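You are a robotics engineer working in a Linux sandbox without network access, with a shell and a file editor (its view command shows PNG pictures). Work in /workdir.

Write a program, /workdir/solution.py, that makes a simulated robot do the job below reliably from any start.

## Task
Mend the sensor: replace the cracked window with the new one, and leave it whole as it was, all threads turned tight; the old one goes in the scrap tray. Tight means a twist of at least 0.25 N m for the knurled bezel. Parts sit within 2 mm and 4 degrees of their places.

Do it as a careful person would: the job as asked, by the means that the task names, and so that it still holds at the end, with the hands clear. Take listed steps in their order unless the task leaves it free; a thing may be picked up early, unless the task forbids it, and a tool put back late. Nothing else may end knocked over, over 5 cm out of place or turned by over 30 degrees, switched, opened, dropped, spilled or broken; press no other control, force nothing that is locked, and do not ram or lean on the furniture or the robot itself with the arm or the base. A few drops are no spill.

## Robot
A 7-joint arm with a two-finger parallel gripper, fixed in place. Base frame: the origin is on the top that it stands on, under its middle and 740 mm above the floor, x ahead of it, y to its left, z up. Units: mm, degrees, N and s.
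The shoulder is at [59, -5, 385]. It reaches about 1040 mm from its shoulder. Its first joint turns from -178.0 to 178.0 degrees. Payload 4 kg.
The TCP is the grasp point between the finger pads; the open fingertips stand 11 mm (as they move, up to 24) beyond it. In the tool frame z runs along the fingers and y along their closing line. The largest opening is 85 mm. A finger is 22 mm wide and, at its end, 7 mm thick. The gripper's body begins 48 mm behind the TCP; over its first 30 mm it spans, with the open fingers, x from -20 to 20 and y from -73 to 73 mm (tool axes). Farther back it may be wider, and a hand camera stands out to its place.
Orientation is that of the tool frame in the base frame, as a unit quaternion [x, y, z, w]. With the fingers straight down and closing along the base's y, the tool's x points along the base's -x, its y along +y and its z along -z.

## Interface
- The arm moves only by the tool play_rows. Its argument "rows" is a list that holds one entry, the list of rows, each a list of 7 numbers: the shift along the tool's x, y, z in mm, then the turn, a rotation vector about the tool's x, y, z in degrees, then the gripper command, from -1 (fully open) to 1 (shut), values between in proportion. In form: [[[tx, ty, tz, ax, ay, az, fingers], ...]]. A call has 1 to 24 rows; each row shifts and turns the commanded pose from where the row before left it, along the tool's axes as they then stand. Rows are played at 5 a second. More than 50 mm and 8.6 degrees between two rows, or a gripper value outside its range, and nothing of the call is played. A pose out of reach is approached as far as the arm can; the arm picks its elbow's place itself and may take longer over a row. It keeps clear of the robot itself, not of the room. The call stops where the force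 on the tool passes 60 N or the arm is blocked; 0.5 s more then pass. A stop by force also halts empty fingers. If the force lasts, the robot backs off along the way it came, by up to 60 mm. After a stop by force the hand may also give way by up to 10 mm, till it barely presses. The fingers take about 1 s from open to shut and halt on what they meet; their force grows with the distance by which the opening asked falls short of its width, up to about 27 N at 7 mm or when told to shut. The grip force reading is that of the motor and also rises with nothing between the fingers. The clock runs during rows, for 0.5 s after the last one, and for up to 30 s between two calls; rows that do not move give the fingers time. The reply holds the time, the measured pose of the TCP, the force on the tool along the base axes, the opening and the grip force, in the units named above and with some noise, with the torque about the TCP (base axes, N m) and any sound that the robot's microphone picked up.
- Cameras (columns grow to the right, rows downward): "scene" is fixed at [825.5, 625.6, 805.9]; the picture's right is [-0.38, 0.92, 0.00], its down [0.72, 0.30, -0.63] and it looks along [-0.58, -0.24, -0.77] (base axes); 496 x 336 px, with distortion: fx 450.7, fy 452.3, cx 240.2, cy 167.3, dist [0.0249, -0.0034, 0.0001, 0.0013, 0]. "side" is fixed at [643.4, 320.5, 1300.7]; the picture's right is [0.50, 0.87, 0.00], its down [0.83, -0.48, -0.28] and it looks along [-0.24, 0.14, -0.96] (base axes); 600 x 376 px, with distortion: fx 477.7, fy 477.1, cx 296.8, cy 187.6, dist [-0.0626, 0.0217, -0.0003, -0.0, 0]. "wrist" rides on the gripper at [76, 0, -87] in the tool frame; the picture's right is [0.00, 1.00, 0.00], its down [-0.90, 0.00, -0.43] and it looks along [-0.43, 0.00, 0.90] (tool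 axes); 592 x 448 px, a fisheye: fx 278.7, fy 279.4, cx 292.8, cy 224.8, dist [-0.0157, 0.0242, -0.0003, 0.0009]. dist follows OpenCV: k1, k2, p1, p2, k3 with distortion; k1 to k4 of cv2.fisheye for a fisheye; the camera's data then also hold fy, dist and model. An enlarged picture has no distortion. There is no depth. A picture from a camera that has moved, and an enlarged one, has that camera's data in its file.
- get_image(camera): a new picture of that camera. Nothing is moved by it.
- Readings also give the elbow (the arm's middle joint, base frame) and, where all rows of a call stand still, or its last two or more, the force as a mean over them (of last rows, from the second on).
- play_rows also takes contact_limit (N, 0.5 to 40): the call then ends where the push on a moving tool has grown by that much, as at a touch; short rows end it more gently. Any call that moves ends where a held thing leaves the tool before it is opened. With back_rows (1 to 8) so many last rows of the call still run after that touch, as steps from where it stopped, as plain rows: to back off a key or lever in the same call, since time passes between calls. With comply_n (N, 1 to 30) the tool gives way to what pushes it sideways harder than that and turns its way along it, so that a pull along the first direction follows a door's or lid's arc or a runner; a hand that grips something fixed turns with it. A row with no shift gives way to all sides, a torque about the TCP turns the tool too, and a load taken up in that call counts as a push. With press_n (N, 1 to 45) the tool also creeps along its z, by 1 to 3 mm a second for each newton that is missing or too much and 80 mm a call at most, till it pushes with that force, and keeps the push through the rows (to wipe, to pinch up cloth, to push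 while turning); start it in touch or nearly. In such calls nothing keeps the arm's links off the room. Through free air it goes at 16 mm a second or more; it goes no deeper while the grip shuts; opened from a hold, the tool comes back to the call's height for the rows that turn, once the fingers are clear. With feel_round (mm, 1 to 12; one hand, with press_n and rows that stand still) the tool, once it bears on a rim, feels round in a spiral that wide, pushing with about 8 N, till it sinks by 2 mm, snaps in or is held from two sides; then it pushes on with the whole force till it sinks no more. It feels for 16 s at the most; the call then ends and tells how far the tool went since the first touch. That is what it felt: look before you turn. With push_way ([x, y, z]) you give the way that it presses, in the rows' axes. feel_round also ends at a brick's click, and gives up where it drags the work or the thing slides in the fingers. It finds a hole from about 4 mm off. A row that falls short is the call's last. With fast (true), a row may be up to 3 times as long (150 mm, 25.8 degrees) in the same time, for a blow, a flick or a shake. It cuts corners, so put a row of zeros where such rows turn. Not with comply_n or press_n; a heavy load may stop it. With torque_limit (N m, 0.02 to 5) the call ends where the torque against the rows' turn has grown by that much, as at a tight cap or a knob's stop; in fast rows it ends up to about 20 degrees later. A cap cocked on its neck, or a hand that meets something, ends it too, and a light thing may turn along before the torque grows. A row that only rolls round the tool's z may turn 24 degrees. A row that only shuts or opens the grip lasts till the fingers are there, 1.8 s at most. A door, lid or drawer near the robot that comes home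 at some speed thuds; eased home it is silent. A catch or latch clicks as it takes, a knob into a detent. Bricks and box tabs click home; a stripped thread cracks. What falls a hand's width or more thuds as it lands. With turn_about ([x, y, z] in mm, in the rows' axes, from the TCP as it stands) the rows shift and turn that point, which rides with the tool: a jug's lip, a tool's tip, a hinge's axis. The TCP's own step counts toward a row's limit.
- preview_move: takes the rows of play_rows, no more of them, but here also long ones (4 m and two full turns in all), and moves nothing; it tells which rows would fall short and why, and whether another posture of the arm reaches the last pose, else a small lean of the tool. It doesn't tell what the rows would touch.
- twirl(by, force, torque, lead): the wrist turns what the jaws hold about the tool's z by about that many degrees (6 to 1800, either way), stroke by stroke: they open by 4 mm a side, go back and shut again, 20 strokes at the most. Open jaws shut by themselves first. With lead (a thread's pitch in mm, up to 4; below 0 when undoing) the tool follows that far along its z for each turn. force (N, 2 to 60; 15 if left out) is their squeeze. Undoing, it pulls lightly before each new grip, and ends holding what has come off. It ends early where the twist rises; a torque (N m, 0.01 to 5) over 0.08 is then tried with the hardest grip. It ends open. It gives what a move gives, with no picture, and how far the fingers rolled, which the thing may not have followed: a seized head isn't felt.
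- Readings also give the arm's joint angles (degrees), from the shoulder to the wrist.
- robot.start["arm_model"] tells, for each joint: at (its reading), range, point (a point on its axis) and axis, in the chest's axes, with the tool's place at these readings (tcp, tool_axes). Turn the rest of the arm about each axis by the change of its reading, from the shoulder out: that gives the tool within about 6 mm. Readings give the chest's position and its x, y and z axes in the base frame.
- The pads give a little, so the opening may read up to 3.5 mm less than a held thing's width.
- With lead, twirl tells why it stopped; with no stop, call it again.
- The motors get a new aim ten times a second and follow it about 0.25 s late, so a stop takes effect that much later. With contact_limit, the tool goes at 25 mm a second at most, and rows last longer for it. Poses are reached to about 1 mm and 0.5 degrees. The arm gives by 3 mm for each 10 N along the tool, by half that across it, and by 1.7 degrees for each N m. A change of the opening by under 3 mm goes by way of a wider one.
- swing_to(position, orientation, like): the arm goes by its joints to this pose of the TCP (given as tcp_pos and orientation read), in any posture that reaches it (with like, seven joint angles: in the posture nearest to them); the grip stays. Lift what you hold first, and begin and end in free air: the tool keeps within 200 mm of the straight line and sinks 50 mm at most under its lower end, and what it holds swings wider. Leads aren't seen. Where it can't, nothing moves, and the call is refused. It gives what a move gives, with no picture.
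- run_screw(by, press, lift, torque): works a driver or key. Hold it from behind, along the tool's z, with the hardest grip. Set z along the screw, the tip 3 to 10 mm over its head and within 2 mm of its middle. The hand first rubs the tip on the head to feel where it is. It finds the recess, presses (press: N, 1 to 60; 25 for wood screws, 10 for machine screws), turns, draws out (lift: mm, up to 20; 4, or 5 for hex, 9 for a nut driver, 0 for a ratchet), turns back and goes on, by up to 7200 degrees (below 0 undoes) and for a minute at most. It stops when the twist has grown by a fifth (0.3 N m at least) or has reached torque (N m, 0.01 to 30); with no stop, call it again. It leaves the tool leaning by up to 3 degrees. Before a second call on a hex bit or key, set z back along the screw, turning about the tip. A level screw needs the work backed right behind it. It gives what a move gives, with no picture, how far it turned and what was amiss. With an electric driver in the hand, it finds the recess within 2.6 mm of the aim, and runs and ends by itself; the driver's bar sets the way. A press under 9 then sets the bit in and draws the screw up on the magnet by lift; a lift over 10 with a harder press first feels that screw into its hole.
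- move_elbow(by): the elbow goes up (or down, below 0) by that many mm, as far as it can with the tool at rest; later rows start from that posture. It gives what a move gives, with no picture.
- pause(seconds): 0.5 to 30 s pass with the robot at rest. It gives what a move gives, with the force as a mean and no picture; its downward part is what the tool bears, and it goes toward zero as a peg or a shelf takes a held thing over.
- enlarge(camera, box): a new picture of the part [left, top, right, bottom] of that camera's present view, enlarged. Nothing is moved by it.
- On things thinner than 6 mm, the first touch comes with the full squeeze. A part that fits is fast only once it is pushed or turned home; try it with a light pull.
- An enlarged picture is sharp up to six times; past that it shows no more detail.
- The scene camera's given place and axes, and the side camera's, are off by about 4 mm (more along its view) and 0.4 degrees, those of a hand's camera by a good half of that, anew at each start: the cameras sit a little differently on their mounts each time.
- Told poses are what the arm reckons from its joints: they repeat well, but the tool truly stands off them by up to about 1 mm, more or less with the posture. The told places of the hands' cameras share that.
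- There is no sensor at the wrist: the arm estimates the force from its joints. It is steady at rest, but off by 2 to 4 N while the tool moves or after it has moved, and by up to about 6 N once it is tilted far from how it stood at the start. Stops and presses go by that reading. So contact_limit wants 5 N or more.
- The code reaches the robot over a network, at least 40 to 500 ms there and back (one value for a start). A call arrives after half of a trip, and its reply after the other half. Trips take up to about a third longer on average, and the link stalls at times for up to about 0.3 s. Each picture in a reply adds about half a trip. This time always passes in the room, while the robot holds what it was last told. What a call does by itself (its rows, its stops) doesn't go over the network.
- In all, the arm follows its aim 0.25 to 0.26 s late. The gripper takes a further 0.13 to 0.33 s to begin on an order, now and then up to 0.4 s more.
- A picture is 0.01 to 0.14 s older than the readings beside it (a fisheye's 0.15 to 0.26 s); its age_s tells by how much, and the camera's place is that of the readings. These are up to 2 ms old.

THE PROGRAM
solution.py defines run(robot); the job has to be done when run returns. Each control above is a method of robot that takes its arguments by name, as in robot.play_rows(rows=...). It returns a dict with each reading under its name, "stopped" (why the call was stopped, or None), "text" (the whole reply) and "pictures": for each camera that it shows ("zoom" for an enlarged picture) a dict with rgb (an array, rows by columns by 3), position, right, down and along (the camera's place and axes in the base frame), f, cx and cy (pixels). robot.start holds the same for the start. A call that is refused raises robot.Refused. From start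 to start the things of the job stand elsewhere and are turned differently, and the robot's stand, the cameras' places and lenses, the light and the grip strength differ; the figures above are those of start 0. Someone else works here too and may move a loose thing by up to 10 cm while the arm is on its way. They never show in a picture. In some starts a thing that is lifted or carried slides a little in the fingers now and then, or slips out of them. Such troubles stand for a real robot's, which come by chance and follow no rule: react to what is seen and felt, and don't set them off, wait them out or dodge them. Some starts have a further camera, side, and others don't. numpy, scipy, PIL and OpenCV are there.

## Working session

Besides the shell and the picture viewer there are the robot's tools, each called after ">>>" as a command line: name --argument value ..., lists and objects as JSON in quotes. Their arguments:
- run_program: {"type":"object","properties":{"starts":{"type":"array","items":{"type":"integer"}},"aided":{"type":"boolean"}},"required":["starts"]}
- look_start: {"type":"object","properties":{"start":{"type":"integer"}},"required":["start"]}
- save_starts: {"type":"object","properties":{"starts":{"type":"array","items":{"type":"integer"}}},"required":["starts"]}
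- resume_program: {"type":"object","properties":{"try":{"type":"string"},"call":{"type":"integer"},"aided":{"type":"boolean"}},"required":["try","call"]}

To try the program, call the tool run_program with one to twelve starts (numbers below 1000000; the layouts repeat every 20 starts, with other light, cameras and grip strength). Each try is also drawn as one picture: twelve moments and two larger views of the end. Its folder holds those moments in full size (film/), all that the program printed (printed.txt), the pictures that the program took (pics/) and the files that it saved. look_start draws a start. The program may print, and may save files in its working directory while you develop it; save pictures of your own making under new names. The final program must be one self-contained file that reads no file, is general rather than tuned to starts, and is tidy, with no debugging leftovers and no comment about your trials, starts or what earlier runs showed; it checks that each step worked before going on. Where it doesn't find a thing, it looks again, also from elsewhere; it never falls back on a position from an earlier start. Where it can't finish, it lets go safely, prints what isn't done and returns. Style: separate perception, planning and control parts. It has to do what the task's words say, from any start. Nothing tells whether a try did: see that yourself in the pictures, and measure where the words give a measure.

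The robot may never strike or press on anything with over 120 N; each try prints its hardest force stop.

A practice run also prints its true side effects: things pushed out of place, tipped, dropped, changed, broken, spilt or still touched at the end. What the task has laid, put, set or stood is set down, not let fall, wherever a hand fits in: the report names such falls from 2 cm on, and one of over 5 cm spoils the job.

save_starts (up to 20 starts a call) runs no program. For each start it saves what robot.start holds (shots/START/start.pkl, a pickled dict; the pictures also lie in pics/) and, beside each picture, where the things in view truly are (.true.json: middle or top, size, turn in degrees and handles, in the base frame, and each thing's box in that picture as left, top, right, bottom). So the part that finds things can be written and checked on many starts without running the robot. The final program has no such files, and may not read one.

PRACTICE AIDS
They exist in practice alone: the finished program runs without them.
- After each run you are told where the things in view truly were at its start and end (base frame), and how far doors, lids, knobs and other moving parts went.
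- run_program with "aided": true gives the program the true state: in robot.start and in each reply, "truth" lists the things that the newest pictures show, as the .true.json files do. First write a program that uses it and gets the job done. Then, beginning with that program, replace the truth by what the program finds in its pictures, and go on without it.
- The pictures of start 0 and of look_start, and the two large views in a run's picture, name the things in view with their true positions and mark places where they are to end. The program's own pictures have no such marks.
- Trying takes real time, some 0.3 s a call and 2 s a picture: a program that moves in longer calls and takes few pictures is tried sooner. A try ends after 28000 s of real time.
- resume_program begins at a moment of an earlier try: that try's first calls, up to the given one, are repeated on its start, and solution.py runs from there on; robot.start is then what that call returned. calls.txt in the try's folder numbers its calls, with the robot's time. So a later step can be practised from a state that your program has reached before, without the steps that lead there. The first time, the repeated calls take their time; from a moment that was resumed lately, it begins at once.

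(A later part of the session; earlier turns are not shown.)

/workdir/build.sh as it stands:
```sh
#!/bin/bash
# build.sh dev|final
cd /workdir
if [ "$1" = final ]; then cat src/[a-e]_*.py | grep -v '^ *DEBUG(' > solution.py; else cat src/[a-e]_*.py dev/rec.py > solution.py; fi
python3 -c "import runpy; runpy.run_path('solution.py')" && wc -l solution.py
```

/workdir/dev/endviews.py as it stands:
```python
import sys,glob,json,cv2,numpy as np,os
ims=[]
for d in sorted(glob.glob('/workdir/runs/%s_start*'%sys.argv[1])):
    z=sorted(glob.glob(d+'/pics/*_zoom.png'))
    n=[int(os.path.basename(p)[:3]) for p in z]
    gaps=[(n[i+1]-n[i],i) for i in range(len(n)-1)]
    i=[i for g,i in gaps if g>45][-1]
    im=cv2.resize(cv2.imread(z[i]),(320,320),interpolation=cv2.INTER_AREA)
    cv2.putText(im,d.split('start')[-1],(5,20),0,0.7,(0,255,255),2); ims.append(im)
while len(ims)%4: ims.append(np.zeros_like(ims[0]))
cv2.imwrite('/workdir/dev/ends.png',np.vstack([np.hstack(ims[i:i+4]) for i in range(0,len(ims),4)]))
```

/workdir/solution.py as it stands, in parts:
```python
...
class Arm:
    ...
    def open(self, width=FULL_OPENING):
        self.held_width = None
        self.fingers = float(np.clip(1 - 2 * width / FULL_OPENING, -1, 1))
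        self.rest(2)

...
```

```bash
cd /workdir && ./build.sh final && awk 'length>110' solution.py | wc -l; grep -c DEBUG solution.py; cp solution.py dev/final_v6.py; wc solution.py; diff dev/final_v5.py solution.py; python3 -c "import ast;ast.parse(open('solution.py').read())"
```

```text
1556 solution.py
0
0
 1556  8364 72563 solution.py
781c781,785
<         return self._widened(np.where(own & (self.tops < 150), 0.0, self.tops))
---
>         return np.where(own & (self.tops < 150), 0.0, self.tops)
> 
>     def vacate(self, part, place):
>         self.tops = self._without(part, place)
>         self.layers = self._widened(self.tops)
795,798c799,803
<     def is_open(self, part, pose, layers):
<         """Whether the hand can take or leave a part in this pose."""
<         return (can_work_at(pose) and not self.crowding(pose, part.width + FINGER_ROOM, layers)
<                 and not self.meets_body(pose))
---
>     def is_open(self, part, poses, layers):
>         """Whether the hand can take or leave a part in each of these poses."""
>         opening = part.width + FINGER_ROOM
>         return (all(can_work_at(pose) and not self.crowding(pose, opening, layers) for pose in poses)
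>                 and not any(self.meets_body(pose) for pose in poses))
807c812
<         layers = self._without(part, place)
---
>         layers = self._widened(self._without(part, place))
827,828c832
<         layers = self._without(part, place)[:1]
<         if all(self.is_open(part, pose, layers) for pose in poses):
---
>         if self.is_open(part, poses, [self._without(part, place)]):
842,844c846,848
<                 poses = (grasp_pose(part, Place(spot + shift * outward, UP), 0.0, lean)
<                          for lean in leans for shift in (-10, 10))
<                 if all(self.is_open(part, pose, layers) for pose in poses):
---
>                 poses = [grasp_pose(part, Place(spot + shift * outward, UP), 0.0, lean)
>                          for lean in leans for shift in (-10, 10)]
>                 if self.is_open(part, poses, layers):
1311a1316,1317
>         if lowest(part, place) < 2.5:
>             self.scout.space.vacate(part, place)
```

>>> run_program --starts '[2120,2121,2122,2123,2124,2125,2126,2127,2128,2129]'

```text
start 2120: the program ran to its end; ended at 566 s after 302 calls; force stops 0; side effects: none; picture: runs/080_start2120/film.png
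truly, at the start (base frame, mm): new window middle [274.0, 655.0, 8.0], turned -69.0 degrees; seal ring middle [254.0, 453.0, 88.0], turned 45.0 degrees; knurled bezel middle [254.0, 453.0, 83.0], turned 45.0 degrees; cracked window middle [254.0, 453.0, 80.0], turned 45.0 degrees; scrap tray inside top [413.0, 495.0, 4.0], turned 37.0 degrees; scrap tray middle [413.0, 495.0, 14.0], turned 37.0 degrees
truly, at the end (base frame, mm): new window middle [254.0, 453.0, 80.0], turned 1.0 degrees; seal ring middle [254.0, 453.0, 88.0], turned 77.0 degrees; knurled bezel middle [254.0, 453.0, 83.0], turned -145.0 degrees; cracked window middle [416.0, 495.0, 12.0], turned -43.0 degrees; scrap tray inside top [413.0, 495.0, 4.0], turned 37.0 degrees; scrap tray middle [413.0, 495.0, 14.0], turned 37.0 degrees; service leaflet middle [84.0, 702.0, 133.0], turned 46.0 degrees; wipe carton middle [473.0, 898.0, 30.0], turned 37.0 degrees
The bezel bears a twist of 0.39 N m.
The window is replaced, the bezel is tight and the old window lies in the tray.

start 2121: the program ran to its end; ended at 552 s after 293 calls; force stops 0; side effects: none; picture: runs/080_start2121/film.png
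truly, at the start (base frame, mm): new window middle [446.0, 279.0, 8.0], turned -138.0 degrees; seal ring middle [550.0, 190.0, 88.0], turned 0.0 degrees; knurled bezel middle [550.0, 190.0, 83.0], turned 0.0 degrees; cracked window middle [550.0, 190.0, 80.0], turned 0.0 degrees; scrap tray inside top [763.0, 105.0, 4.0], turned -24.0 degrees; service leaflet middle [522.0, 495.0, 133.0], turned -18.0 degrees
truly, at the end (base frame, mm): new window middle [551.0, 190.0, 80.0], turned -108.0 degrees; seal ring middle [550.0, 190.0, 88.0], turned 0.0 degrees; knurled bezel middle [550.0, 190.0, 83.0], turned 175.0 degrees; cracked window middle [763.0, 104.0, 12.0], turned 1.0 degrees; scrap tray inside top [763.0, 105.0, 4.0], turned -24.0 degrees; scrap tray middle [763.0, 105.0, 14.0], turned -24.0 degrees; wipe carton middle [1020.0, 350.0, 30.0], turned -8.0 degrees
The bezel bears a twist of 0.49 N m.
The window is replaced, the bezel is tight and the old window lies in the tray.

start 2122: the program ran to its end; ended at 492 s after 305 calls; force stops 0; side effects: none; picture: runs/080_start2122/film.png
truly, at the start (base frame, mm): new window middle [353.0, 199.0, 8.0], turned 13.0 degrees; seal ring middle [500.0, 140.0, 88.0], turned 0.0 degrees; knurled bezel middle [500.0, 140.0, 83.0], turned 0.0 degrees; cracked window middle [500.0, 140.0, 80.0], turned 0.0 degrees; scrap tray inside top [743.0, 155.0, 4.0], turned 4.0 degrees; seal carton middle [120.0, 460.0, 30.0], turned -4.0 degrees; service leaflet middle [499.0, 378.0, 133.0], turned 12.0 degrees; window carton middle [30.0, 290.0, 30.0], turned 7.0 degrees
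truly, at the end (base frame, mm): new window middle [500.0, 140.0, 80.0], turned 131.0 degrees; seal ring middle [500.0, 140.0, 88.0], turned 15.0 degrees; knurled bezel middle [500.0, 140.0, 83.0], turned 176.0 degrees; cracked window middle [745.0, 154.0, 12.0], turned 24.0 degrees; scrap tray inside top [743.0, 155.0, 4.0], turned 4.0 degrees; scrap tray middle [743.0, 155.0, 14.0], turned 4.0 degrees; wipe carton middle [970.0, 300.0, 30.0], turned -8.0 degrees; service leaflet middle [499.0, 378.0, 133.0], turned 12.0 degrees; bezel carton middle [870.0, 470.0, 30.0], turned 3.0 degrees
The bezel bears a twist of 0.48 N m.
The window is replaced, the bezel is tight and the old window lies in the tray.

start 2123: the program ran to its end; ended at 590 s after 321 calls; force stops 0; side effects: none; picture: runs/080_start2123/film.png
truly, at the start (base frame, mm): new window middle [172.0, 760.0, 8.0], turned 39.0 degrees; seal ring middle [190.0, 550.0, 88.0], turned -90.0 degrees; knurled bezel middle [190.0, 550.0, 83.0], turned -90.0 degrees; cracked window middle [190.0, 550.0, 80.0], turned -90.0 degrees; scrap tray inside top [92.0, 347.0, 4.0], turned -125.0 degrees; bezel carton middle [520.0, 180.0, 30.0], turned -87.0 degrees; service leaflet middle [406.0, 617.0, 133.0], turned -96.0 degrees; wipe carton middle [350.0, 80.0, 30.0], turned -98.0 degrees
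truly, at the end (base frame, mm): new window middle [190.0, 550.0, 80.0], turned 34.0 degrees; seal ring middle [190.0, 550.0, 88.0], turned -105.0 degrees; knurled bezel middle [190.0, 550.0, 83.0], turned 79.0 degrees; cracked window middle [93.0, 353.0, 12.0], turned -97.0 degrees; scrap tray inside top [92.0, 347.0, 4.0], turned -125.0 degrees; scrap tray middle [92.0, 347.0, 14.0], turned -125.0 degrees; wipe carton middle [350.0, 80.0, 30.0], turned -98.0 degrees; service leaflet middle [406.0, 617.0, 133.0], turned -96.0 degrees
The bezel bears a twist of 0.72 N m.
The window is replaced, the bezel is tight and the old window lies in the tray.

start 2124: the program ran to its end; ended at 545 s after 331 calls; force stops 0; side effects: none; picture: runs/080_start2124/film.png
truly, at the start (base frame, mm): new window middle [377.0, 324.0, 8.0], turned -91.0 degrees; seal ring middle [550.0, 190.0, 88.0], turned 0.0 degrees; knurled bezel middle [550.0, 190.0, 83.0], turned 0.0 degrees; cracked window middle [550.0, 190.0, 80.0], turned 0.0 degrees; scrap tray inside top [771.0, 234.0, 4.0], turned 39.0 degrees
truly, at the end (base frame, mm): new window middle [550.0, 190.0, 80.0], turned -85.0 degrees; seal ring middle [550.0, 190.0, 88.0], turned 6.0 degrees; knurled bezel middle [550.0, 190.0, 83.0], turned 170.0 degrees; cracked window middle [775.0, 232.0, 12.0], turned 11.0 degrees; scrap tray inside top [771.0, 234.0, 4.0], turned 39.0 degrees; scrap tray middle [771.0, 234.0, 14.0], turned 39.0 degrees; wipe carton middle [1020.0, 350.0, 30.0], turned -8.0 degrees; service leaflet middle [567.0, 506.0, 133.0], turned -4.0 degrees; bezel carton middle [920.0, 520.0, 30.0], turned 3.0 degrees
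Trying again, as a part slipped out of the fingers.
The bezel bears a twist of 0.59 N m.
The window is replaced, the bezel is tight and the old window lies in the tray.

start 2125: the program ran to its end; ended at 532 s after 312 calls; force stops 0; side effects: none; picture: runs/080_start2125/film.png
truly, at the start (base frame, mm): new window middle [127.0, 829.0, 8.0], turned -119.0 degrees; seal ring middle [190.0, 550.0, 88.0], turned -90.0 degrees; knurled bezel middle [190.0, 550.0, 83.0], turned -90.0 degrees; cracked window middle [190.0, 550.0, 80.0], turned -90.0 degrees; scrap tray inside top [121.0, 303.0, 4.0], turned -89.0 degrees; scrap tray middle [121.0, 303.0, 14.0], turned -89.0 degrees; service leaflet middle [497.0, 537.0, 133.0], turned -73.0 degrees
truly, at the end (base frame, mm): new window middle [190.0, 550.0, 80.0], turned -128.0 degrees; seal ring middle [190.0, 550.0, 88.0], turned -103.0 degrees; knurled bezel middle [190.0, 550.0, 83.0], turned 83.0 degrees; cracked window middle [124.0, 306.0, 12.0], turned -118.0 degrees; scrap tray inside top [121.0, 303.0, 4.0], turned -89.0 degrees; scrap tray middle [121.0, 303.0, 14.0], turned -89.0 degrees; wipe carton middle [350.0, 80.0, 30.0], turned -98.0 degrees; service leaflet middle [497.0, 537.0, 133.0], turned -73.0 degrees; bezel carton middle [520.0, 180.0, 30.0], turned -87.0 degrees
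The bezel bears a twist of 0.67 N m.
The window is replaced, the bezel is tight and the old window lies in the tray.

start 2126: the program ran to its end; ended at 467 s after 292 calls; force stops 0; side effects: none; picture: runs/080_start2126/film.png
truly, at the start (base frame, mm): new window middle [322.0, 237.0, 8.0], turned 5.0 degrees; seal ring middle [500.0, 190.0, 88.0], turned 0.0 degrees; knurled bezel middle [500.0, 190.0, 83.0], turned 0.0 degrees; cracked window middle [500.0, 190.0, 80.0], turned 0.0 degrees; scrap tray inside top [760.0, 109.0, 4.0], turned -26.0 degrees
truly, at the end (base frame, mm): new window middle [500.0, 190.0, 80.0], turned -14.0 degrees; seal ring middle [501.0, 190.0, 88.0], turned 60.0 degrees; knurled bezel middle [500.0, 190.0, 83.0], turned 174.0 degrees; cracked window middle [760.0, 110.0, 12.0], turned 45.0 degrees; scrap tray inside top [760.0, 109.0, 4.0], turned -26.0 degrees; scrap tray middle [760.0, 109.0, 14.0], turned -26.0 degrees; wipe carton middle [970.0, 350.0, 30.0], turned -8.0 degrees
The bezel bears a twist of 0.57 N m.
The window is replaced, the bezel is tight and the old window lies in the tray.

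start 2127: the program ran to its end; ended at 517 s after 302 calls; force stops 0; side effects: none; picture: runs/080_start2127/film.png
truly, at the start (base frame, mm): new window middle [260.0, 246.0, 8.0], turned -12.0 degrees; seal ring middle [450.0, 190.0, 88.0], turned 0.0 degrees; knurled bezel middle [450.0, 190.0, 83.0], turned 0.0 degrees; cracked window middle [450.0, 190.0, 80.0], turned 0.0 degrees; scrap tray inside top [712.0, 175.0, 4.0], turned 19.0 degrees
truly, at the end (base frame, mm): new window middle [450.0, 190.0, 80.0], turned -23.0 degrees; seal ring middle [450.0, 190.0, 88.0], turned -76.0 degrees; knurled bezel middle [450.0, 190.0, 83.0], turned 174.0 degrees; cracked window middle [709.0, 180.0, 12.0], turned -85.0 degrees; scrap tray inside top [712.0, 175.0, 4.0], turned 19.0 degrees; scrap tray middle [712.0, 175.0, 14.0], turned 19.0 degrees; wipe carton middle [920.0, 350.0, 30.0], turned -8.0 degrees; bezel carton middle [820.0, 520.0, 30.0], turned 3.0 degrees; service leaflet middle [408.0, 439.0, 133.0], turned -12.0 degrees
The bezel bears a twist of 0.53 N m.
The window is replaced, the bezel is tight and the old window lies in the tray.

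start 2128: the program ran to its end; ended at 582 s after 306 calls; force stops 0; side effects: none; picture: runs/080_start2128/film.png
truly, at the start (base frame, mm): new window middle [194.0, 304.0, 8.0], turned -25.0 degrees; seal ring middle [450.0, 190.0, 88.0], turned 0.0 degrees; knurled bezel middle [450.0, 190.0, 83.0], turned 0.0 degrees; cracked window middle [450.0, 190.0, 80.0], turned 0.0 degrees; scrap tray inside top [713.0, 128.0, 4.0], turned 4.0 degrees; scrap tray middle [713.0, 128.0, 14.0], turned 4.0 degrees
truly, at the end (base frame, mm): new window middle [451.0, 190.0, 80.0], turned -66.0 degrees; seal ring middle [450.0, 190.0, 88.0], turned 89.0 degrees; knurled bezel middle [450.0, 190.0, 83.0], turned 174.0 degrees; cracked window middle [712.0, 127.0, 12.0], turned -15.0 degrees; scrap tray inside top [713.0, 128.0, 4.0], turned 4.0 degrees; scrap tray middle [713.0, 128.0, 14.0], turned 4.0 degrees; wipe carton middle [920.0, 350.0, 30.0], turned -8.0 degrees; bezel carton middle [820.0, 520.0, 30.0], turned 3.0 degrees
The bezel bears a twist of 0.49 N m.
The window is replaced, the bezel is tight and the old window lies in the tray.

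start 2129: the program ran to its end; ended at 470 s after 295 calls; force stops 0; side effects: none; picture: runs/080_start2129/film.png
truly, at the start (base frame, mm): new window middle [454.0, 196.0, 8.0], turned 72.0 degrees; seal ring middle [550.0, 90.0, 88.0], turned 0.0 degrees; knurled bezel middle [550.0, 90.0, 83.0], turned 0.0 degrees; cracked window middle [550.0, 90.0, 80.0], turned 0.0 degrees; scrap tray inside top [751.0, 88.0, 4.0], turned -24.0 degrees; service leaflet middle [524.0, 359.0, 133.0], turned 8.0 degrees; seal carton middle [170.0, 410.0, 30.0], turned -4.0 degrees; window carton middle [80.0, 240.0, 30.0], turned 7.0 degrees
truly, at the end (base frame, mm): new window middle [550.0, 90.0, 80.0], turned 161.0 degrees; seal ring middle [550.0, 90.0, 88.0], turned -1.0 degrees; knurled bezel middle [550.0, 90.0, 83.0], turned 163.0 degrees; cracked window middle [749.0, 85.0, 12.0], turned -3.0 degrees; scrap tray inside top [751.0, 88.0, 4.0], turned -24.0 degrees; scrap tray middle [751.0, 88.0, 14.0], turned -24.0 degrees; wipe carton middle [1020.0, 250.0, 30.0], turned -8.0 degrees; service leaflet middle [524.0, 359.0, 133.0], turned 8.0 degrees; bezel carton middle [920.0, 420.0, 30.0], turned 3.0 degrees
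The bezel bears a twist of 0.52 N m.
The window is replaced, the bezel is tight and the old window lies in the tray.
```

>>> run_program --starts '[2130,2131,2132,2133,2134,2135,2136,2137,2138,2139]'

```text
start 2130: the program ran to its end; ended at 586 s after 300 calls; force stops 0; side effects: none; picture: runs/081_start2130/film.png
truly, at the start (base frame, mm): new window middle [538.0, 171.0, 8.0], turned -169.0 degrees; seal ring middle [550.0, 90.0, 88.0], turned 0.0 degrees; knurled bezel middle [550.0, 90.0, 83.0], turned 0.0 degrees; cracked window middle [550.0, 90.0, 80.0], turned 0.0 degrees; scrap tray inside top [833.0, 52.0, 4.0], turned 4.0 degrees
truly, at the end (base frame, mm): new window middle [550.0, 90.0, 80.0], turned 122.0 degrees; seal ring middle [550.0, 90.0, 88.0], turned 32.0 degrees; knurled bezel middle [550.0, 90.0, 83.0], turned 169.0 degrees; cracked window middle [809.0, 30.0, 12.0], turned -21.0 degrees; scrap tray inside top [833.0, 52.0, 4.0], turned 4.0 degrees; scrap tray middle [833.0, 52.0, 14.0], turned 4.0 degrees; wipe carton middle [1020.0, 250.0, 30.0], turned -8.0 degrees; bezel carton middle [920.0, 420.0, 30.0], turned 3.0 degrees
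The bezel bears a twist of 0.67 N m.
The window is replaced, the bezel is tight and the old window lies in the tray.

start 2131: the program ran to its end; ended at 583 s after 304 calls; force stops 0; side effects: none; picture: runs/081_start2131/film.png
truly, at the start (base frame, mm): new window middle [400.0, 181.0, 8.0], turned -38.0 degrees; seal ring middle [550.0, 140.0, 88.0], turned 0.0 degrees; knurled bezel middle [550.0, 140.0, 83.0], turned 0.0 degrees; cracked window middle [550.0, 140.0, 80.0], turned 0.0 degrees; scrap tray inside top [788.0, 65.0, 4.0], turned -19.0 degrees; service leaflet middle [605.0, 383.0, 133.0], turned 16.0 degrees
truly, at the end (base frame, mm): new window middle [550.0, 140.0, 80.0], turned -37.0 degrees; seal ring middle [550.0, 140.0, 88.0], turned 5.0 degrees; knurled bezel middle [550.0, 140.0, 83.0], turned 170.0 degrees; cracked window middle [792.0, 67.0, 12.0], turned 4.0 degrees; scrap tray inside top [788.0, 65.0, 4.0], turned -19.0 degrees; scrap tray middle [788.0, 65.0, 14.0], turned -19.0 degrees; wipe carton middle [1020.0, 300.0, 30.0], turned -8.0 degrees; service leaflet middle [605.0, 383.0, 133.0], turned 16.0 degrees
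The bezel bears a twist of 0.65 N m.
The window is replaced, the bezel is tight and the old window lies in the tray.

start 2132: the program ran to its end; ended at 526 s after 309 calls; force stops 0; side effects: none; picture: runs/081_start2132/film.png
truly, at the start (base frame, mm): new window middle [578.0, 265.0, 8.0], turned 90.0 degrees; seal ring middle [550.0, 190.0, 88.0], turned 0.0 degrees; knurled bezel middle [550.0, 190.0, 83.0], turned 0.0 degrees; cracked window middle [550.0, 190.0, 80.0], turned 0.0 degrees; scrap tray inside top [719.0, 180.0, 4.0], turned -6.0 degrees
truly, at the end (base frame, mm): new window middle [550.0, 190.0, 80.0], turned -156.0 degrees; seal ring middle [550.0, 190.0, 88.0], turned 14.0 degrees; knurled bezel middle [550.0, 190.0, 83.0], turned 170.0 degrees; cracked window middle [722.0, 181.0, 12.0], turned 39.0 degrees; scrap tray inside top [719.0, 180.0, 4.0], turned -6.0 degrees; scrap tray middle [719.0, 180.0, 14.0], turned -6.0 degrees; service leaflet middle [625.0, 432.0, 133.0], turned -2.0 degrees; wipe carton middle [1020.0, 350.0, 30.0], turned -8.0 degrees; bezel carton middle [920.0, 520.0, 30.0], turned 3.0 degrees
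The bezel bears a twist of 0.79 N m.
The window is replaced, the bezel is tight and the old window lies in the tray.

start 2133: the program ran to its end; ended at 574 s after 302 calls; force stops 0; side effects: none; picture: runs/081_start2133/film.png
truly, at the start (base frame, mm): new window middle [543.0, -53.0, 8.0], turned 115.0 degrees; seal ring middle [500.0, 90.0, 88.0], turned 0.0 degrees; knurled bezel middle [500.0, 90.0, 83.0], turned 0.0 degrees; cracked window middle [500.0, 90.0, 80.0], turned 0.0 degrees; scrap tray inside top [784.0, 115.0, 4.0], turned 9.0 degrees; service leaflet middle [509.0, 395.0, 133.0], turned 10.0 degrees; scrap tray middle [784.0, 115.0, 14.0], turned 9.0 degrees
truly, at the end (base frame, mm): new window middle [500.0, 91.0, 80.0], turned 133.0 degrees; seal ring middle [500.0, 90.0, 88.0], turned 0.0 degrees; knurled bezel middle [500.0, 90.0, 83.0], turned 170.0 degrees; cracked window middle [785.0, 117.0, 12.0], turned 27.0 degrees; scrap tray inside top [784.0, 115.0, 4.0], turned 9.0 degrees; scrap tray middle [784.0, 115.0, 14.0], turned 9.0 degrees; wipe carton middle [970.0, 250.0, 30.0], turned -8.0 degrees; bezel carton middle [870.0, 420.0, 30.0], turned 3.0 degrees; service leaflet middle [509.0, 395.0, 133.0], turned 10.0 degrees
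The bezel bears a twist of 0.48 N m.
The window is replaced, the bezel is tight and the old window lies in the tray.

start 2134: the program ran to its end; ended at 579 s after 351 calls; force stops 0; side effects: none; picture: runs/081_start2134/film.png
truly, at the start (base frame, mm): new window middle [270.0, 238.0, 8.0], turned 79.0 degrees; seal ring middle [450.0, 190.0, 88.0], turned 0.0 degrees; knurled bezel middle [450.0, 190.0, 83.0], turned 0.0 degrees; cracked window middle [450.0, 190.0, 80.0], turned 0.0 degrees; scrap tray inside top [713.0, 106.0, 4.0], turned -26.0 degrees; service leaflet middle [398.0, 463.0, 133.0], turned -14.0 degrees; seal carton middle [70.0, 510.0, 30.0], turned -4.0 degrees
truly, at the end (base frame, mm): new window middle [450.0, 190.0, 80.0], turned 57.0 degrees; seal ring middle [450.0, 190.0, 88.0], turned 43.0 degrees; knurled bezel middle [450.0, 190.0, 83.0], turned 172.0 degrees; cracked window middle [712.0, 104.0, 12.0], turned 43.0 degrees; scrap tray inside top [713.0, 106.0, 4.0], turned -26.0 degrees; scrap tray middle [713.0, 106.0, 14.0], turned -26.0 degrees; wipe carton middle [920.0, 350.0, 30.0], turned -8.0 degrees
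Trying again, as the fingers did not get hold of the part.
The bezel bears a twist of 0.37 N m.
The window is replaced, the bezel is tight and the old window lies in the tray.

start 2135: the program ran to its end; ended at 547 s after 296 calls; force stops 0; side effects: none; picture: runs/081_start2135/film.png
truly, at the start (base frame, mm): new window middle [450.0, 244.0, 8.0], turned 112.0 degrees; seal ring middle [550.0, 190.0, 88.0], turned 0.0 degrees; knurled bezel middle [550.0, 190.0, 83.0], turned 0.0 degrees; cracked window middle [550.0, 190.0, 80.0], turned 0.0 degrees; scrap tray inside top [747.0, 195.0, 4.0], turned -19.0 degrees; service leaflet middle [504.0, 451.0, 133.0], turned -13.0 degrees; scrap tray middle [747.0, 195.0, 14.0], turned -19.0 degrees; window carton middle [80.0, 340.0, 30.0], turned 7.0 degrees
truly, at the end (base frame, mm): new window middle [550.0, 190.0, 80.0], turned 147.0 degrees; seal ring middle [550.0, 190.0, 88.0], turned 4.0 degrees; knurled bezel middle [550.0, 190.0, 83.0], turned 171.0 degrees; cracked window middle [748.0, 197.0, 12.0], turned 40.0 degrees; scrap tray inside top [747.0, 195.0, 4.0], turned -19.0 degrees; scrap tray middle [747.0, 195.0, 14.0], turned -19.0 degrees; wipe carton middle [1020.0, 350.0, 30.0], turned -8.0 degrees; service leaflet middle [504.0, 451.0, 133.0], turned -13.0 degrees; bezel carton middle [920.0, 520.0, 30.0], turned 3.0 degrees
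The bezel bears a twist of 0.34 N m.
The window is replaced, the bezel is tight and the old window lies in the tray.

start 2136: the program ran to its end; ended at 509 s after 322 calls; force stops 0; side effects: none; picture: runs/081_start2136/film.png
truly, at the start (base frame, mm): new window middle [355.0, 274.0, 8.0], turned -174.0 degrees; seal ring middle [550.0, 190.0, 88.0], turned 0.0 degrees; knurled bezel middle [550.0, 190.0, 83.0], turned 0.0 degrees; cracked window middle [550.0, 190.0, 80.0], turned 0.0 degrees; scrap tray inside top [804.0, 136.0, 4.0], turned -22.0 degrees; service leaflet middle [580.0, 522.0, 133.0], turned 13.0 degrees; window carton middle [80.0, 340.0, 30.0], turned 7.0 degrees
truly, at the end (base frame, mm): new window middle [550.0, 190.0, 80.0], turned 164.0 degrees; seal ring middle [550.0, 190.0, 88.0], turned 15.0 degrees; knurled bezel middle [550.0, 190.0, 83.0], turned 162.0 degrees; cracked window middle [811.0, 130.0, 12.0], turned 33.0 degrees; scrap tray inside top [804.0, 136.0, 4.0], turned -22.0 degrees; scrap tray middle [804.0, 136.0, 14.0], turned -22.0 degrees; wipe carton middle [1020.0, 350.0, 30.0], turned -8.0 degrees; bezel carton middle [920.0, 520.0, 30.0], turned 3.0 degrees
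The bezel bears a twist of 0.51 N m.
The window is replaced, the bezel is tight and the old window lies in the tray.

start 2137: the program ran to its end; ended at 607 s after 362 calls; force stops 0; side effects: none; picture: runs/081_start2137/film.png
truly, at the start (base frame, mm): new window middle [107.0, 795.0, 8.0], turned -133.0 degrees; seal ring middle [190.0, 550.0, 88.0], turned -90.0 degrees; knurled bezel middle [190.0, 550.0, 83.0], turned -90.0 degrees; cracked window middle [190.0, 550.0, 80.0], turned -90.0 degrees; scrap tray inside top [179.0, 254.0, 4.0], turned -113.0 degrees; service leaflet middle [533.0, 508.0, 133.0], turned -76.0 degrees; scrap tray middle [179.0, 254.0, 14.0], turned -113.0 degrees; bezel carton middle [520.0, 180.0, 30.0], turned -87.0 degrees
truly, at the end (base frame, mm): new window middle [190.0, 550.0, 80.0], turned -137.0 degrees; seal ring middle [190.0, 550.0, 88.0], turned -90.0 degrees; knurled bezel middle [190.0, 550.0, 83.0], turned 84.0 degrees; cracked window middle [177.0, 260.0, 12.0], turned -116.0 degrees; scrap tray inside top [179.0, 254.0, 4.0], turned -113.0 degrees; scrap tray middle [179.0, 254.0, 14.0], turned -113.0 degrees; wipe carton middle [350.0, 80.0, 30.0], turned -98.0 degrees; bezel carton middle [520.0, 180.0, 30.0], turned -87.0 degrees; service leaflet middle [533.0, 508.0, 133.0], turned -76.0 degrees
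Trying again, as the fingers did not get hold of the part.
The bezel bears a twist of 0.39 N m.
The window is replaced, the bezel is tight and the old window lies in the tray.

start 2138: the program ran to its end; ended at 614 s after 310 calls; force stops 0; side effects: none; picture: runs/081_start2138/film.png
truly, at the start (base frame, mm): new window middle [379.0, 21.0, 8.0], turned 126.0 degrees; seal ring middle [500.0, 90.0, 88.0], turned 0.0 degrees; knurled bezel middle [500.0, 90.0, 83.0], turned 0.0 degrees; cracked window middle [500.0, 90.0, 80.0], turned 0.0 degrees; scrap tray inside top [786.0, 120.0, 4.0], turned -16.0 degrees; service leaflet middle [548.0, 415.0, 133.0], turned 13.0 degrees; scrap tray middle [786.0, 120.0, 14.0], turned -16.0 degrees
truly, at the end (base frame, mm): new window middle [500.0, 90.0, 80.0], turned 134.0 degrees; seal ring middle [500.0, 90.0, 88.0], turned -17.0 degrees; knurled bezel middle [500.0, 90.0, 83.0], turned 163.0 degrees; cracked window middle [784.0, 118.0, 12.0], turned -32.0 degrees; scrap tray inside top [786.0, 120.0, 4.0], turned -16.0 degrees; scrap tray middle [786.0, 120.0, 14.0], turned -16.0 degrees; wipe carton middle [970.0, 250.0, 30.0], turned -8.0 degrees; bezel carton middle [870.0, 420.0, 30.0], turned 3.0 degrees; service leaflet middle [548.0, 415.0, 133.0], turned 13.0 degrees
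The bezel bears a twist of 0.43 N m.
The window is replaced, the bezel is tight and the old window lies in the tray.

start 2139: the program ran to its end; ended at 501 s after 287 calls; force stops 0; side effects: none; picture: runs/081_start2139/film.png
truly, at the start (base frame, mm): new window middle [435.0, 201.0, 8.0], turned -70.0 degrees; seal ring middle [500.0, 90.0, 88.0], turned 0.0 degrees; knurled bezel middle [500.0, 90.0, 83.0], turned 0.0 degrees; cracked window middle [500.0, 90.0, 80.0], turned 0.0 degrees; scrap tray inside top [680.0, 9.0, 4.0], turned -1.0 degrees
truly, at the end (base frame, mm): new window middle [500.0, 90.0, 80.0], turned -12.0 degrees; seal ring middle [500.0, 90.0, 88.0], turned 29.0 degrees; knurled bezel middle [500.0, 90.0, 83.0], turned 172.0 degrees; cracked window middle [684.0, 9.0, 12.0], turned 3.0 degrees; scrap tray inside top [680.0, 9.0, 4.0], turned -1.0 degrees; scrap tray middle [680.0, 9.0, 14.0], turned -1.0 degrees; wipe carton middle [970.0, 250.0, 30.0], turned -8.0 degrees; service leaflet middle [521.0, 399.0, 133.0], turned 17.0 degrees
The bezel bears a twist of 0.55 N m.
The window is replaced, the bezel is tight and the old window lies in the tray.
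```

```bash
cd /workdir && python3 dev/endviews.py 080
```

```text
(no output)
```

View /workdir/dev/ends.png

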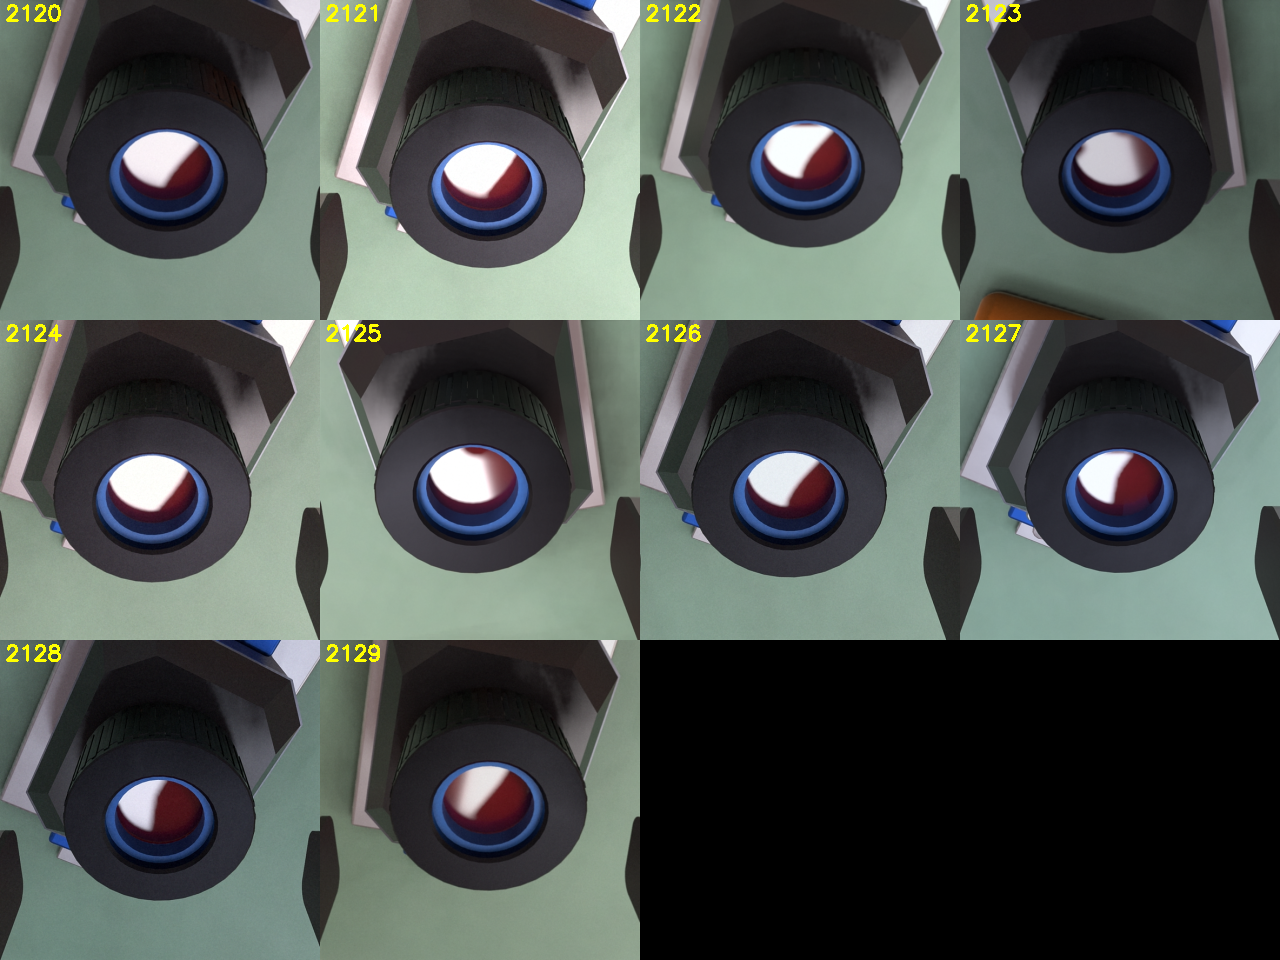

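```bash
cd /workdir && python3 dev/endviews.py 081; for r in 080_start2124 081_start2134 081_start2137; do echo == $r; cat runs/$r/printed.txt; ls runs/$r | tr '\n' ' '; echo; head -c 600 runs/$r/calls.txt; done; cmp solution.py dev/final_v6.py && echo same
```

```text
== 080_start2124
Trying again, as a part slipped out of the fingers.
The bezel bears a twist of 0.59 N m.
The window is replaced, the bezel is tight and the old window lies in the tray.
calls.txt film film.png pics printed.txt solution.py 
1 1.4 s swing_to
2 2.5 s play_rows
3 2.6 s get_image
4 2.9 s enlarge
5 11.5 s swing_to
6 12.6 s play_rows
7 17.0 s play_rows
8 17.9 s move_elbow
9 18.9 s play_rows
10 20.2 s play_rows
11 20.3 s get_image
12 20.7 s enlarge
13 23.6 s play_rows
14 23.7 s get_image
15 26.4 s play_rows
16 26.5 s get_image
17 26.9 s get_image
18 27.2 s get_image
19 30.3 s move_elbow
20 32.7 s play_rows
21 35.4 s play_rows
22 36.6 s move_elbow
23 36.7 s enlarge
24 38.4 s play_rows
25 38.5 s enlarge
26 44.4 s play_rows
27 45.6 s play_rows
28 45.8 s enlarge
29 51.6 s play_rows
30 52.9 s play_rows
31 54.9 s move_elbow
3== 081_start2134
Trying again, as the fingers did not get hold of the part.
The bezel bears a twist of 0.37 N m.
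The window is replaced, the bezel is tight and the old window lies in the tray.
calls.txt film film.png pics printed.txt solution.py 
1 1.6 s swing_to
2 2.5 s play_rows
3 2.6 s get_image
4 3.0 s enlarge
5 10.6 s swing_to
6 11.5 s play_rows
7 15.9 s play_rows
8 16.8 s play_rows
9 18.0 s play_rows
10 18.1 s get_image
11 18.3 s enlarge
12 21.1 s play_rows
13 21.1 s get_image
14 23.5 s play_rows
15 23.6 s get_image
16 23.8 s get_image
17 24.0 s get_image
18 27.6 s move_elbow
19 29.9 s play_rows
20 32.4 s play_rows
21 32.5 s enlarge
22 34.0 s play_rows
23 34.1 s enlarge
24 39.8 s play_rows
25 41.0 s play_rows
26 41.0 s enlarge
27 46.8 s play_rows
28 47.9 s play_rows
29 50.0 s move_elbow
30 50.1 s enlarge
31 55.8 s play_rows
32 57== 081_start2137
Trying again, as the fingers did not get hold of the part.
The bezel bears a twist of 0.39 N m.
The window is replaced, the bezel is tight and the old window lies in the tray.
calls.txt film film.png pics printed.txt solution.py 
1 1.4 s swing_to
2 2.4 s play_rows
3 2.5 s get_image
4 5.5 s enlarge
5 12.7 s swing_to
6 13.7 s play_rows
7 18.1 s play_rows
8 19.1 s move_elbow
9 20.1 s play_rows
10 21.3 s play_rows
11 21.4 s get_image
12 21.8 s enlarge
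13 24.6 s play_rows
14 24.7 s get_image
15 27.4 s play_rows
16 27.5 s get_image
17 27.9 s get_image
18 28.1 s get_image
19 31.0 s move_elbow
20 33.4 s play_rows
21 36.0 s play_rows
22 37.2 s move_elbow
23 37.4 s enlarge
24 39.1 s play_rows
25 39.2 s enlarge
26 45.1 s play_rows
27 46.3 s play_rows
28 46.4 s enlarge
29 52.2 s play_rows
30 53.5 s play_rows
31 55.6 s move_elbow
3same
```

View /workdir/dev/ends.png

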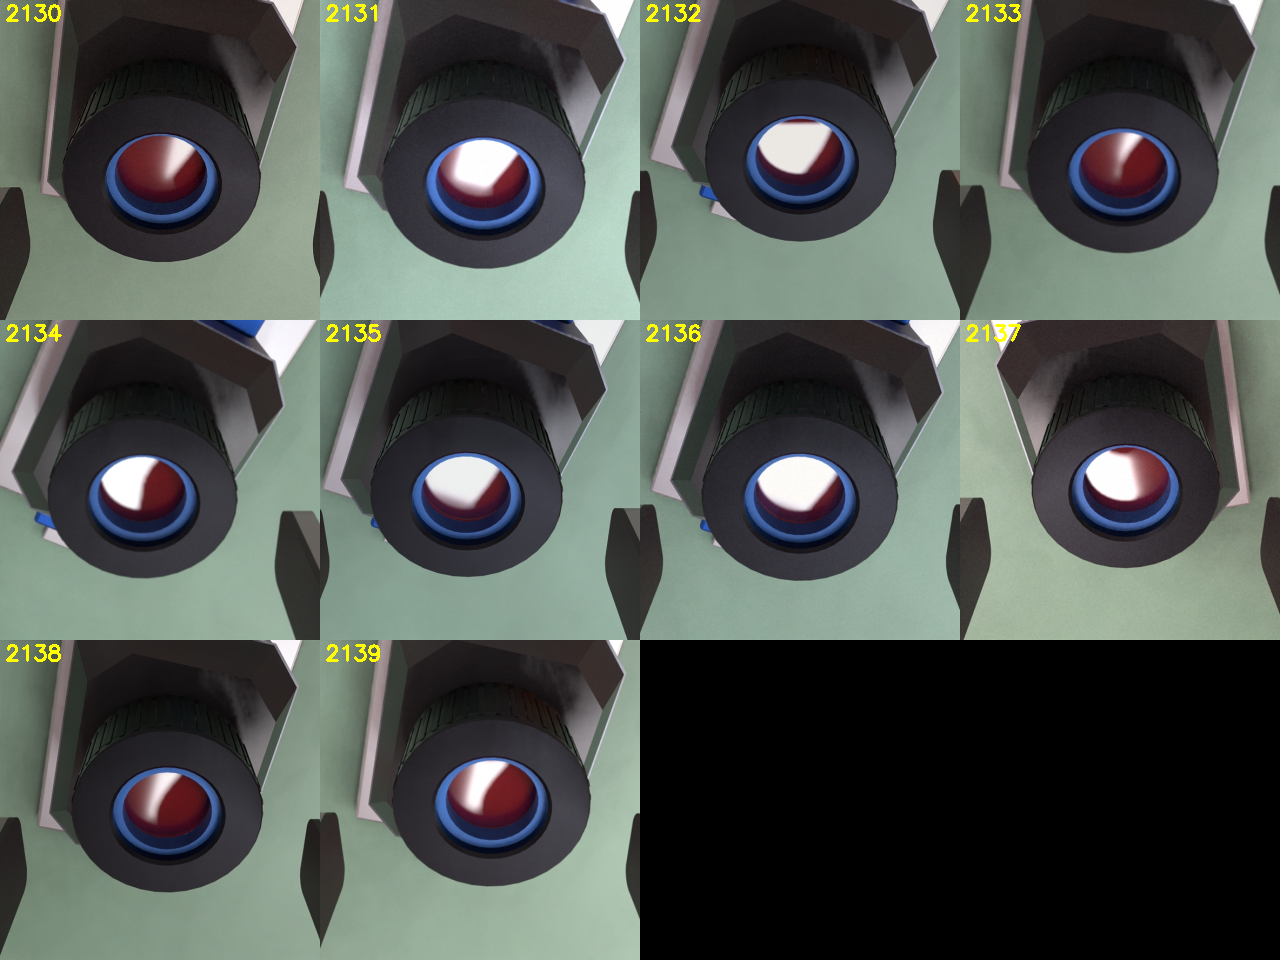

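View /workdir/runs/081_start2130/film.png

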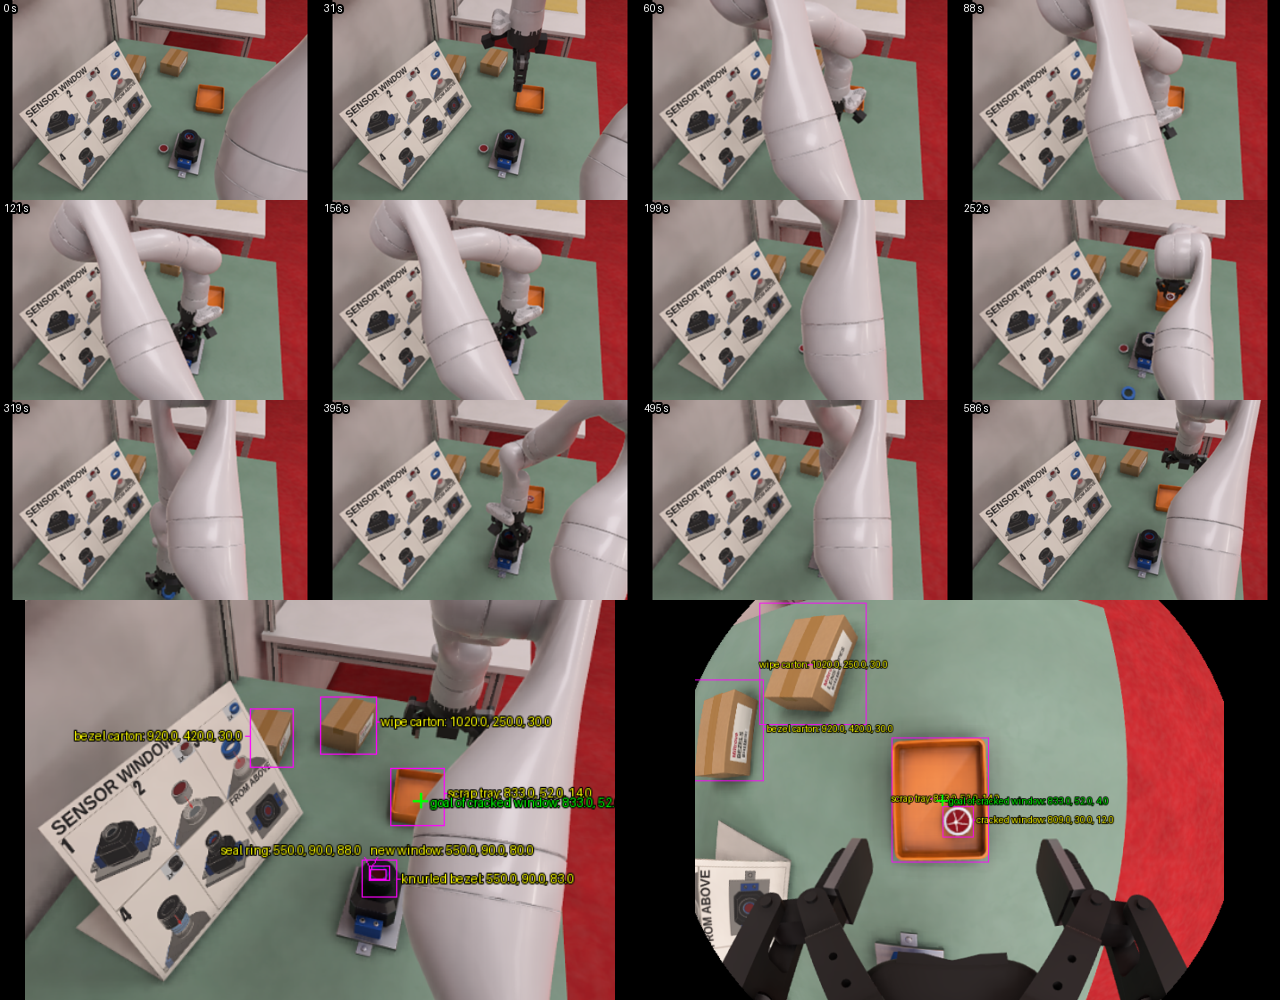

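```bash
cd /workdir && for r in 080_start2124 081_start2134 081_start2137; do echo == $r; ls runs/$r/pics | grep png | tr '\n' ' '; echo; done; cat dev/tile.py | head -30; grep -n "did not get hold\|slipped out" solution.py
```

```text
== 080_start2124
000_scene.png 000_side.png 000_wrist.png 003_wrist.png 004_zoom.png 013_wrist.png 014_zoom.png 017_wrist.png 019_wrist.png 020_scene.png 021_side.png 027_zoom.png 030_zoom.png 034_zoom.png 039_zoom.png 043_zoom.png 046_zoom.png 095_zoom.png 103_zoom.png 107_zoom.png 120_zoom.png 128_zoom.png 131_zoom.png 141_wrist.png 143_zoom.png 151_zoom.png 152_wrist.png 155_zoom.png 166_zoom.png 179_zoom.png 183_zoom.png 193_zoom.png 205_zoom.png 209_zoom.png 228_wrist.png 229_zoom.png 231_wrist.png 233_wrist.png 234_scene.png 235_side.png 240_zoom.png 242_zoom.png 246_zoom.png 256_zoom.png 272_zoom.png 311_zoom.png 370_zoom.png 371_wrist.png 
== 081_start2134
000_scene.png 000_side.png 000_wrist.png 003_wrist.png 004_zoom.png 012_wrist.png 013_zoom.png 016_wrist.png 018_wrist.png 019_scene.png 020_side.png 025_zoom.png 027_zoom.png 031_zoom.png 036_zoom.png 040_zoom.png 043_zoom.png 096_zoom.png 104_zoom.png 110_zoom.png 125_zoom.png 132_zoom.png 137_zoom.png 146_wrist.png 148_wrist.png 150_zoom.png 158_zoom.png 159_wrist.png 164_zoom.png 173_zoom.png 184_zoom.png 189_zoom.png 204_wrist.png 206_wrist.png 208_wrist.png 209_scene.png 210_side.png 215_zoom.png 222_wrist.png 223_zoom.png 225_wrist.png 227_wrist.png 228_scene.png 229_side.png 233_zoom.png 235_zoom.png 239_zoom.png 248_zoom.png 260_zoom.png 264_zoom.png 273_zoom.png 285_zoom.png 330_zoom.png 389_zoom.png 390_wrist.png 
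== 081_start2137
000_scene.png 000_side.png 000_wrist.png 003_wrist.png 004_zoom.png 014_wrist.png 015_zoom.png 018_wrist.png 020_wrist.png 021_scene.png 022_side.png 028_zoom.png 031_zoom.png 035_zoom.png 040_zoom.png 044_zoom.png 047_zoom.png 101_zoom.png 109_zoom.png 112_zoom.png 126_zoom.png 134_zoom.png 137_zoom.png 147_wrist.png 149_zoom.png 157_zoom.png 158_wrist.png 162_zoom.png 180_wrist.png 183_wrist.png 185_wrist.png 186_scene.png 187_side.png 192_zoom.png 199_wrist.png 200_zoom.png 202_wrist.png 204_wrist.png 205_scene.png 206_side.png 211_zoom.png 214_zoom.png 230_zoom.png 237_zoom.png 246_zoom.png 255_zoom.png 260_zoom.png 269_zoom.png 281_zoom.png 285_zoom.png 294_zoom.png 302_zoom.png 341_zoom.png 402_zoom.png 403_wrist.png 
import sys,cv2,numpy as np
out=sys.argv[1]; cols=int(sys.argv[2]); S=int(sys.argv[3]); fs=sys.argv[4:]
ims=[]
for f in fs:
    im=cv2.imread(f); k=S/max(im.shape[:2]); im=cv2.resize(im,None,fx=k,fy=k,interpolation=cv2.INTER_AREA if k<1 else cv2.INTER_CUBIC)
    ims.append(im)
H=max(i.shape[0] for i in ims)
o=[]
for f,im in zip(fs,ims):
    c=np.zeros((H,S,3),np.uint8); c[:im.shape[0],:im.shape[1]]=im[:H,:S]
    p=f.split('/')
    cv2.putText(c,(p[1] if p[0]=='runs' else '')+' '+p[-1][:-4],(4,14),0,0.45,(0,255,255),1); o.append(c)
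while len(o)%cols: o.append(o[0]*0)
cv2.imwrite(out,np.vstack([np.hstack(o[i:i+cols]) for i in range(0,len(o),cols)]))
941:                raise Mishap("a part slipped out of the fingers")
1032:            raise Mishap("the fingers did not get hold of the part")
```

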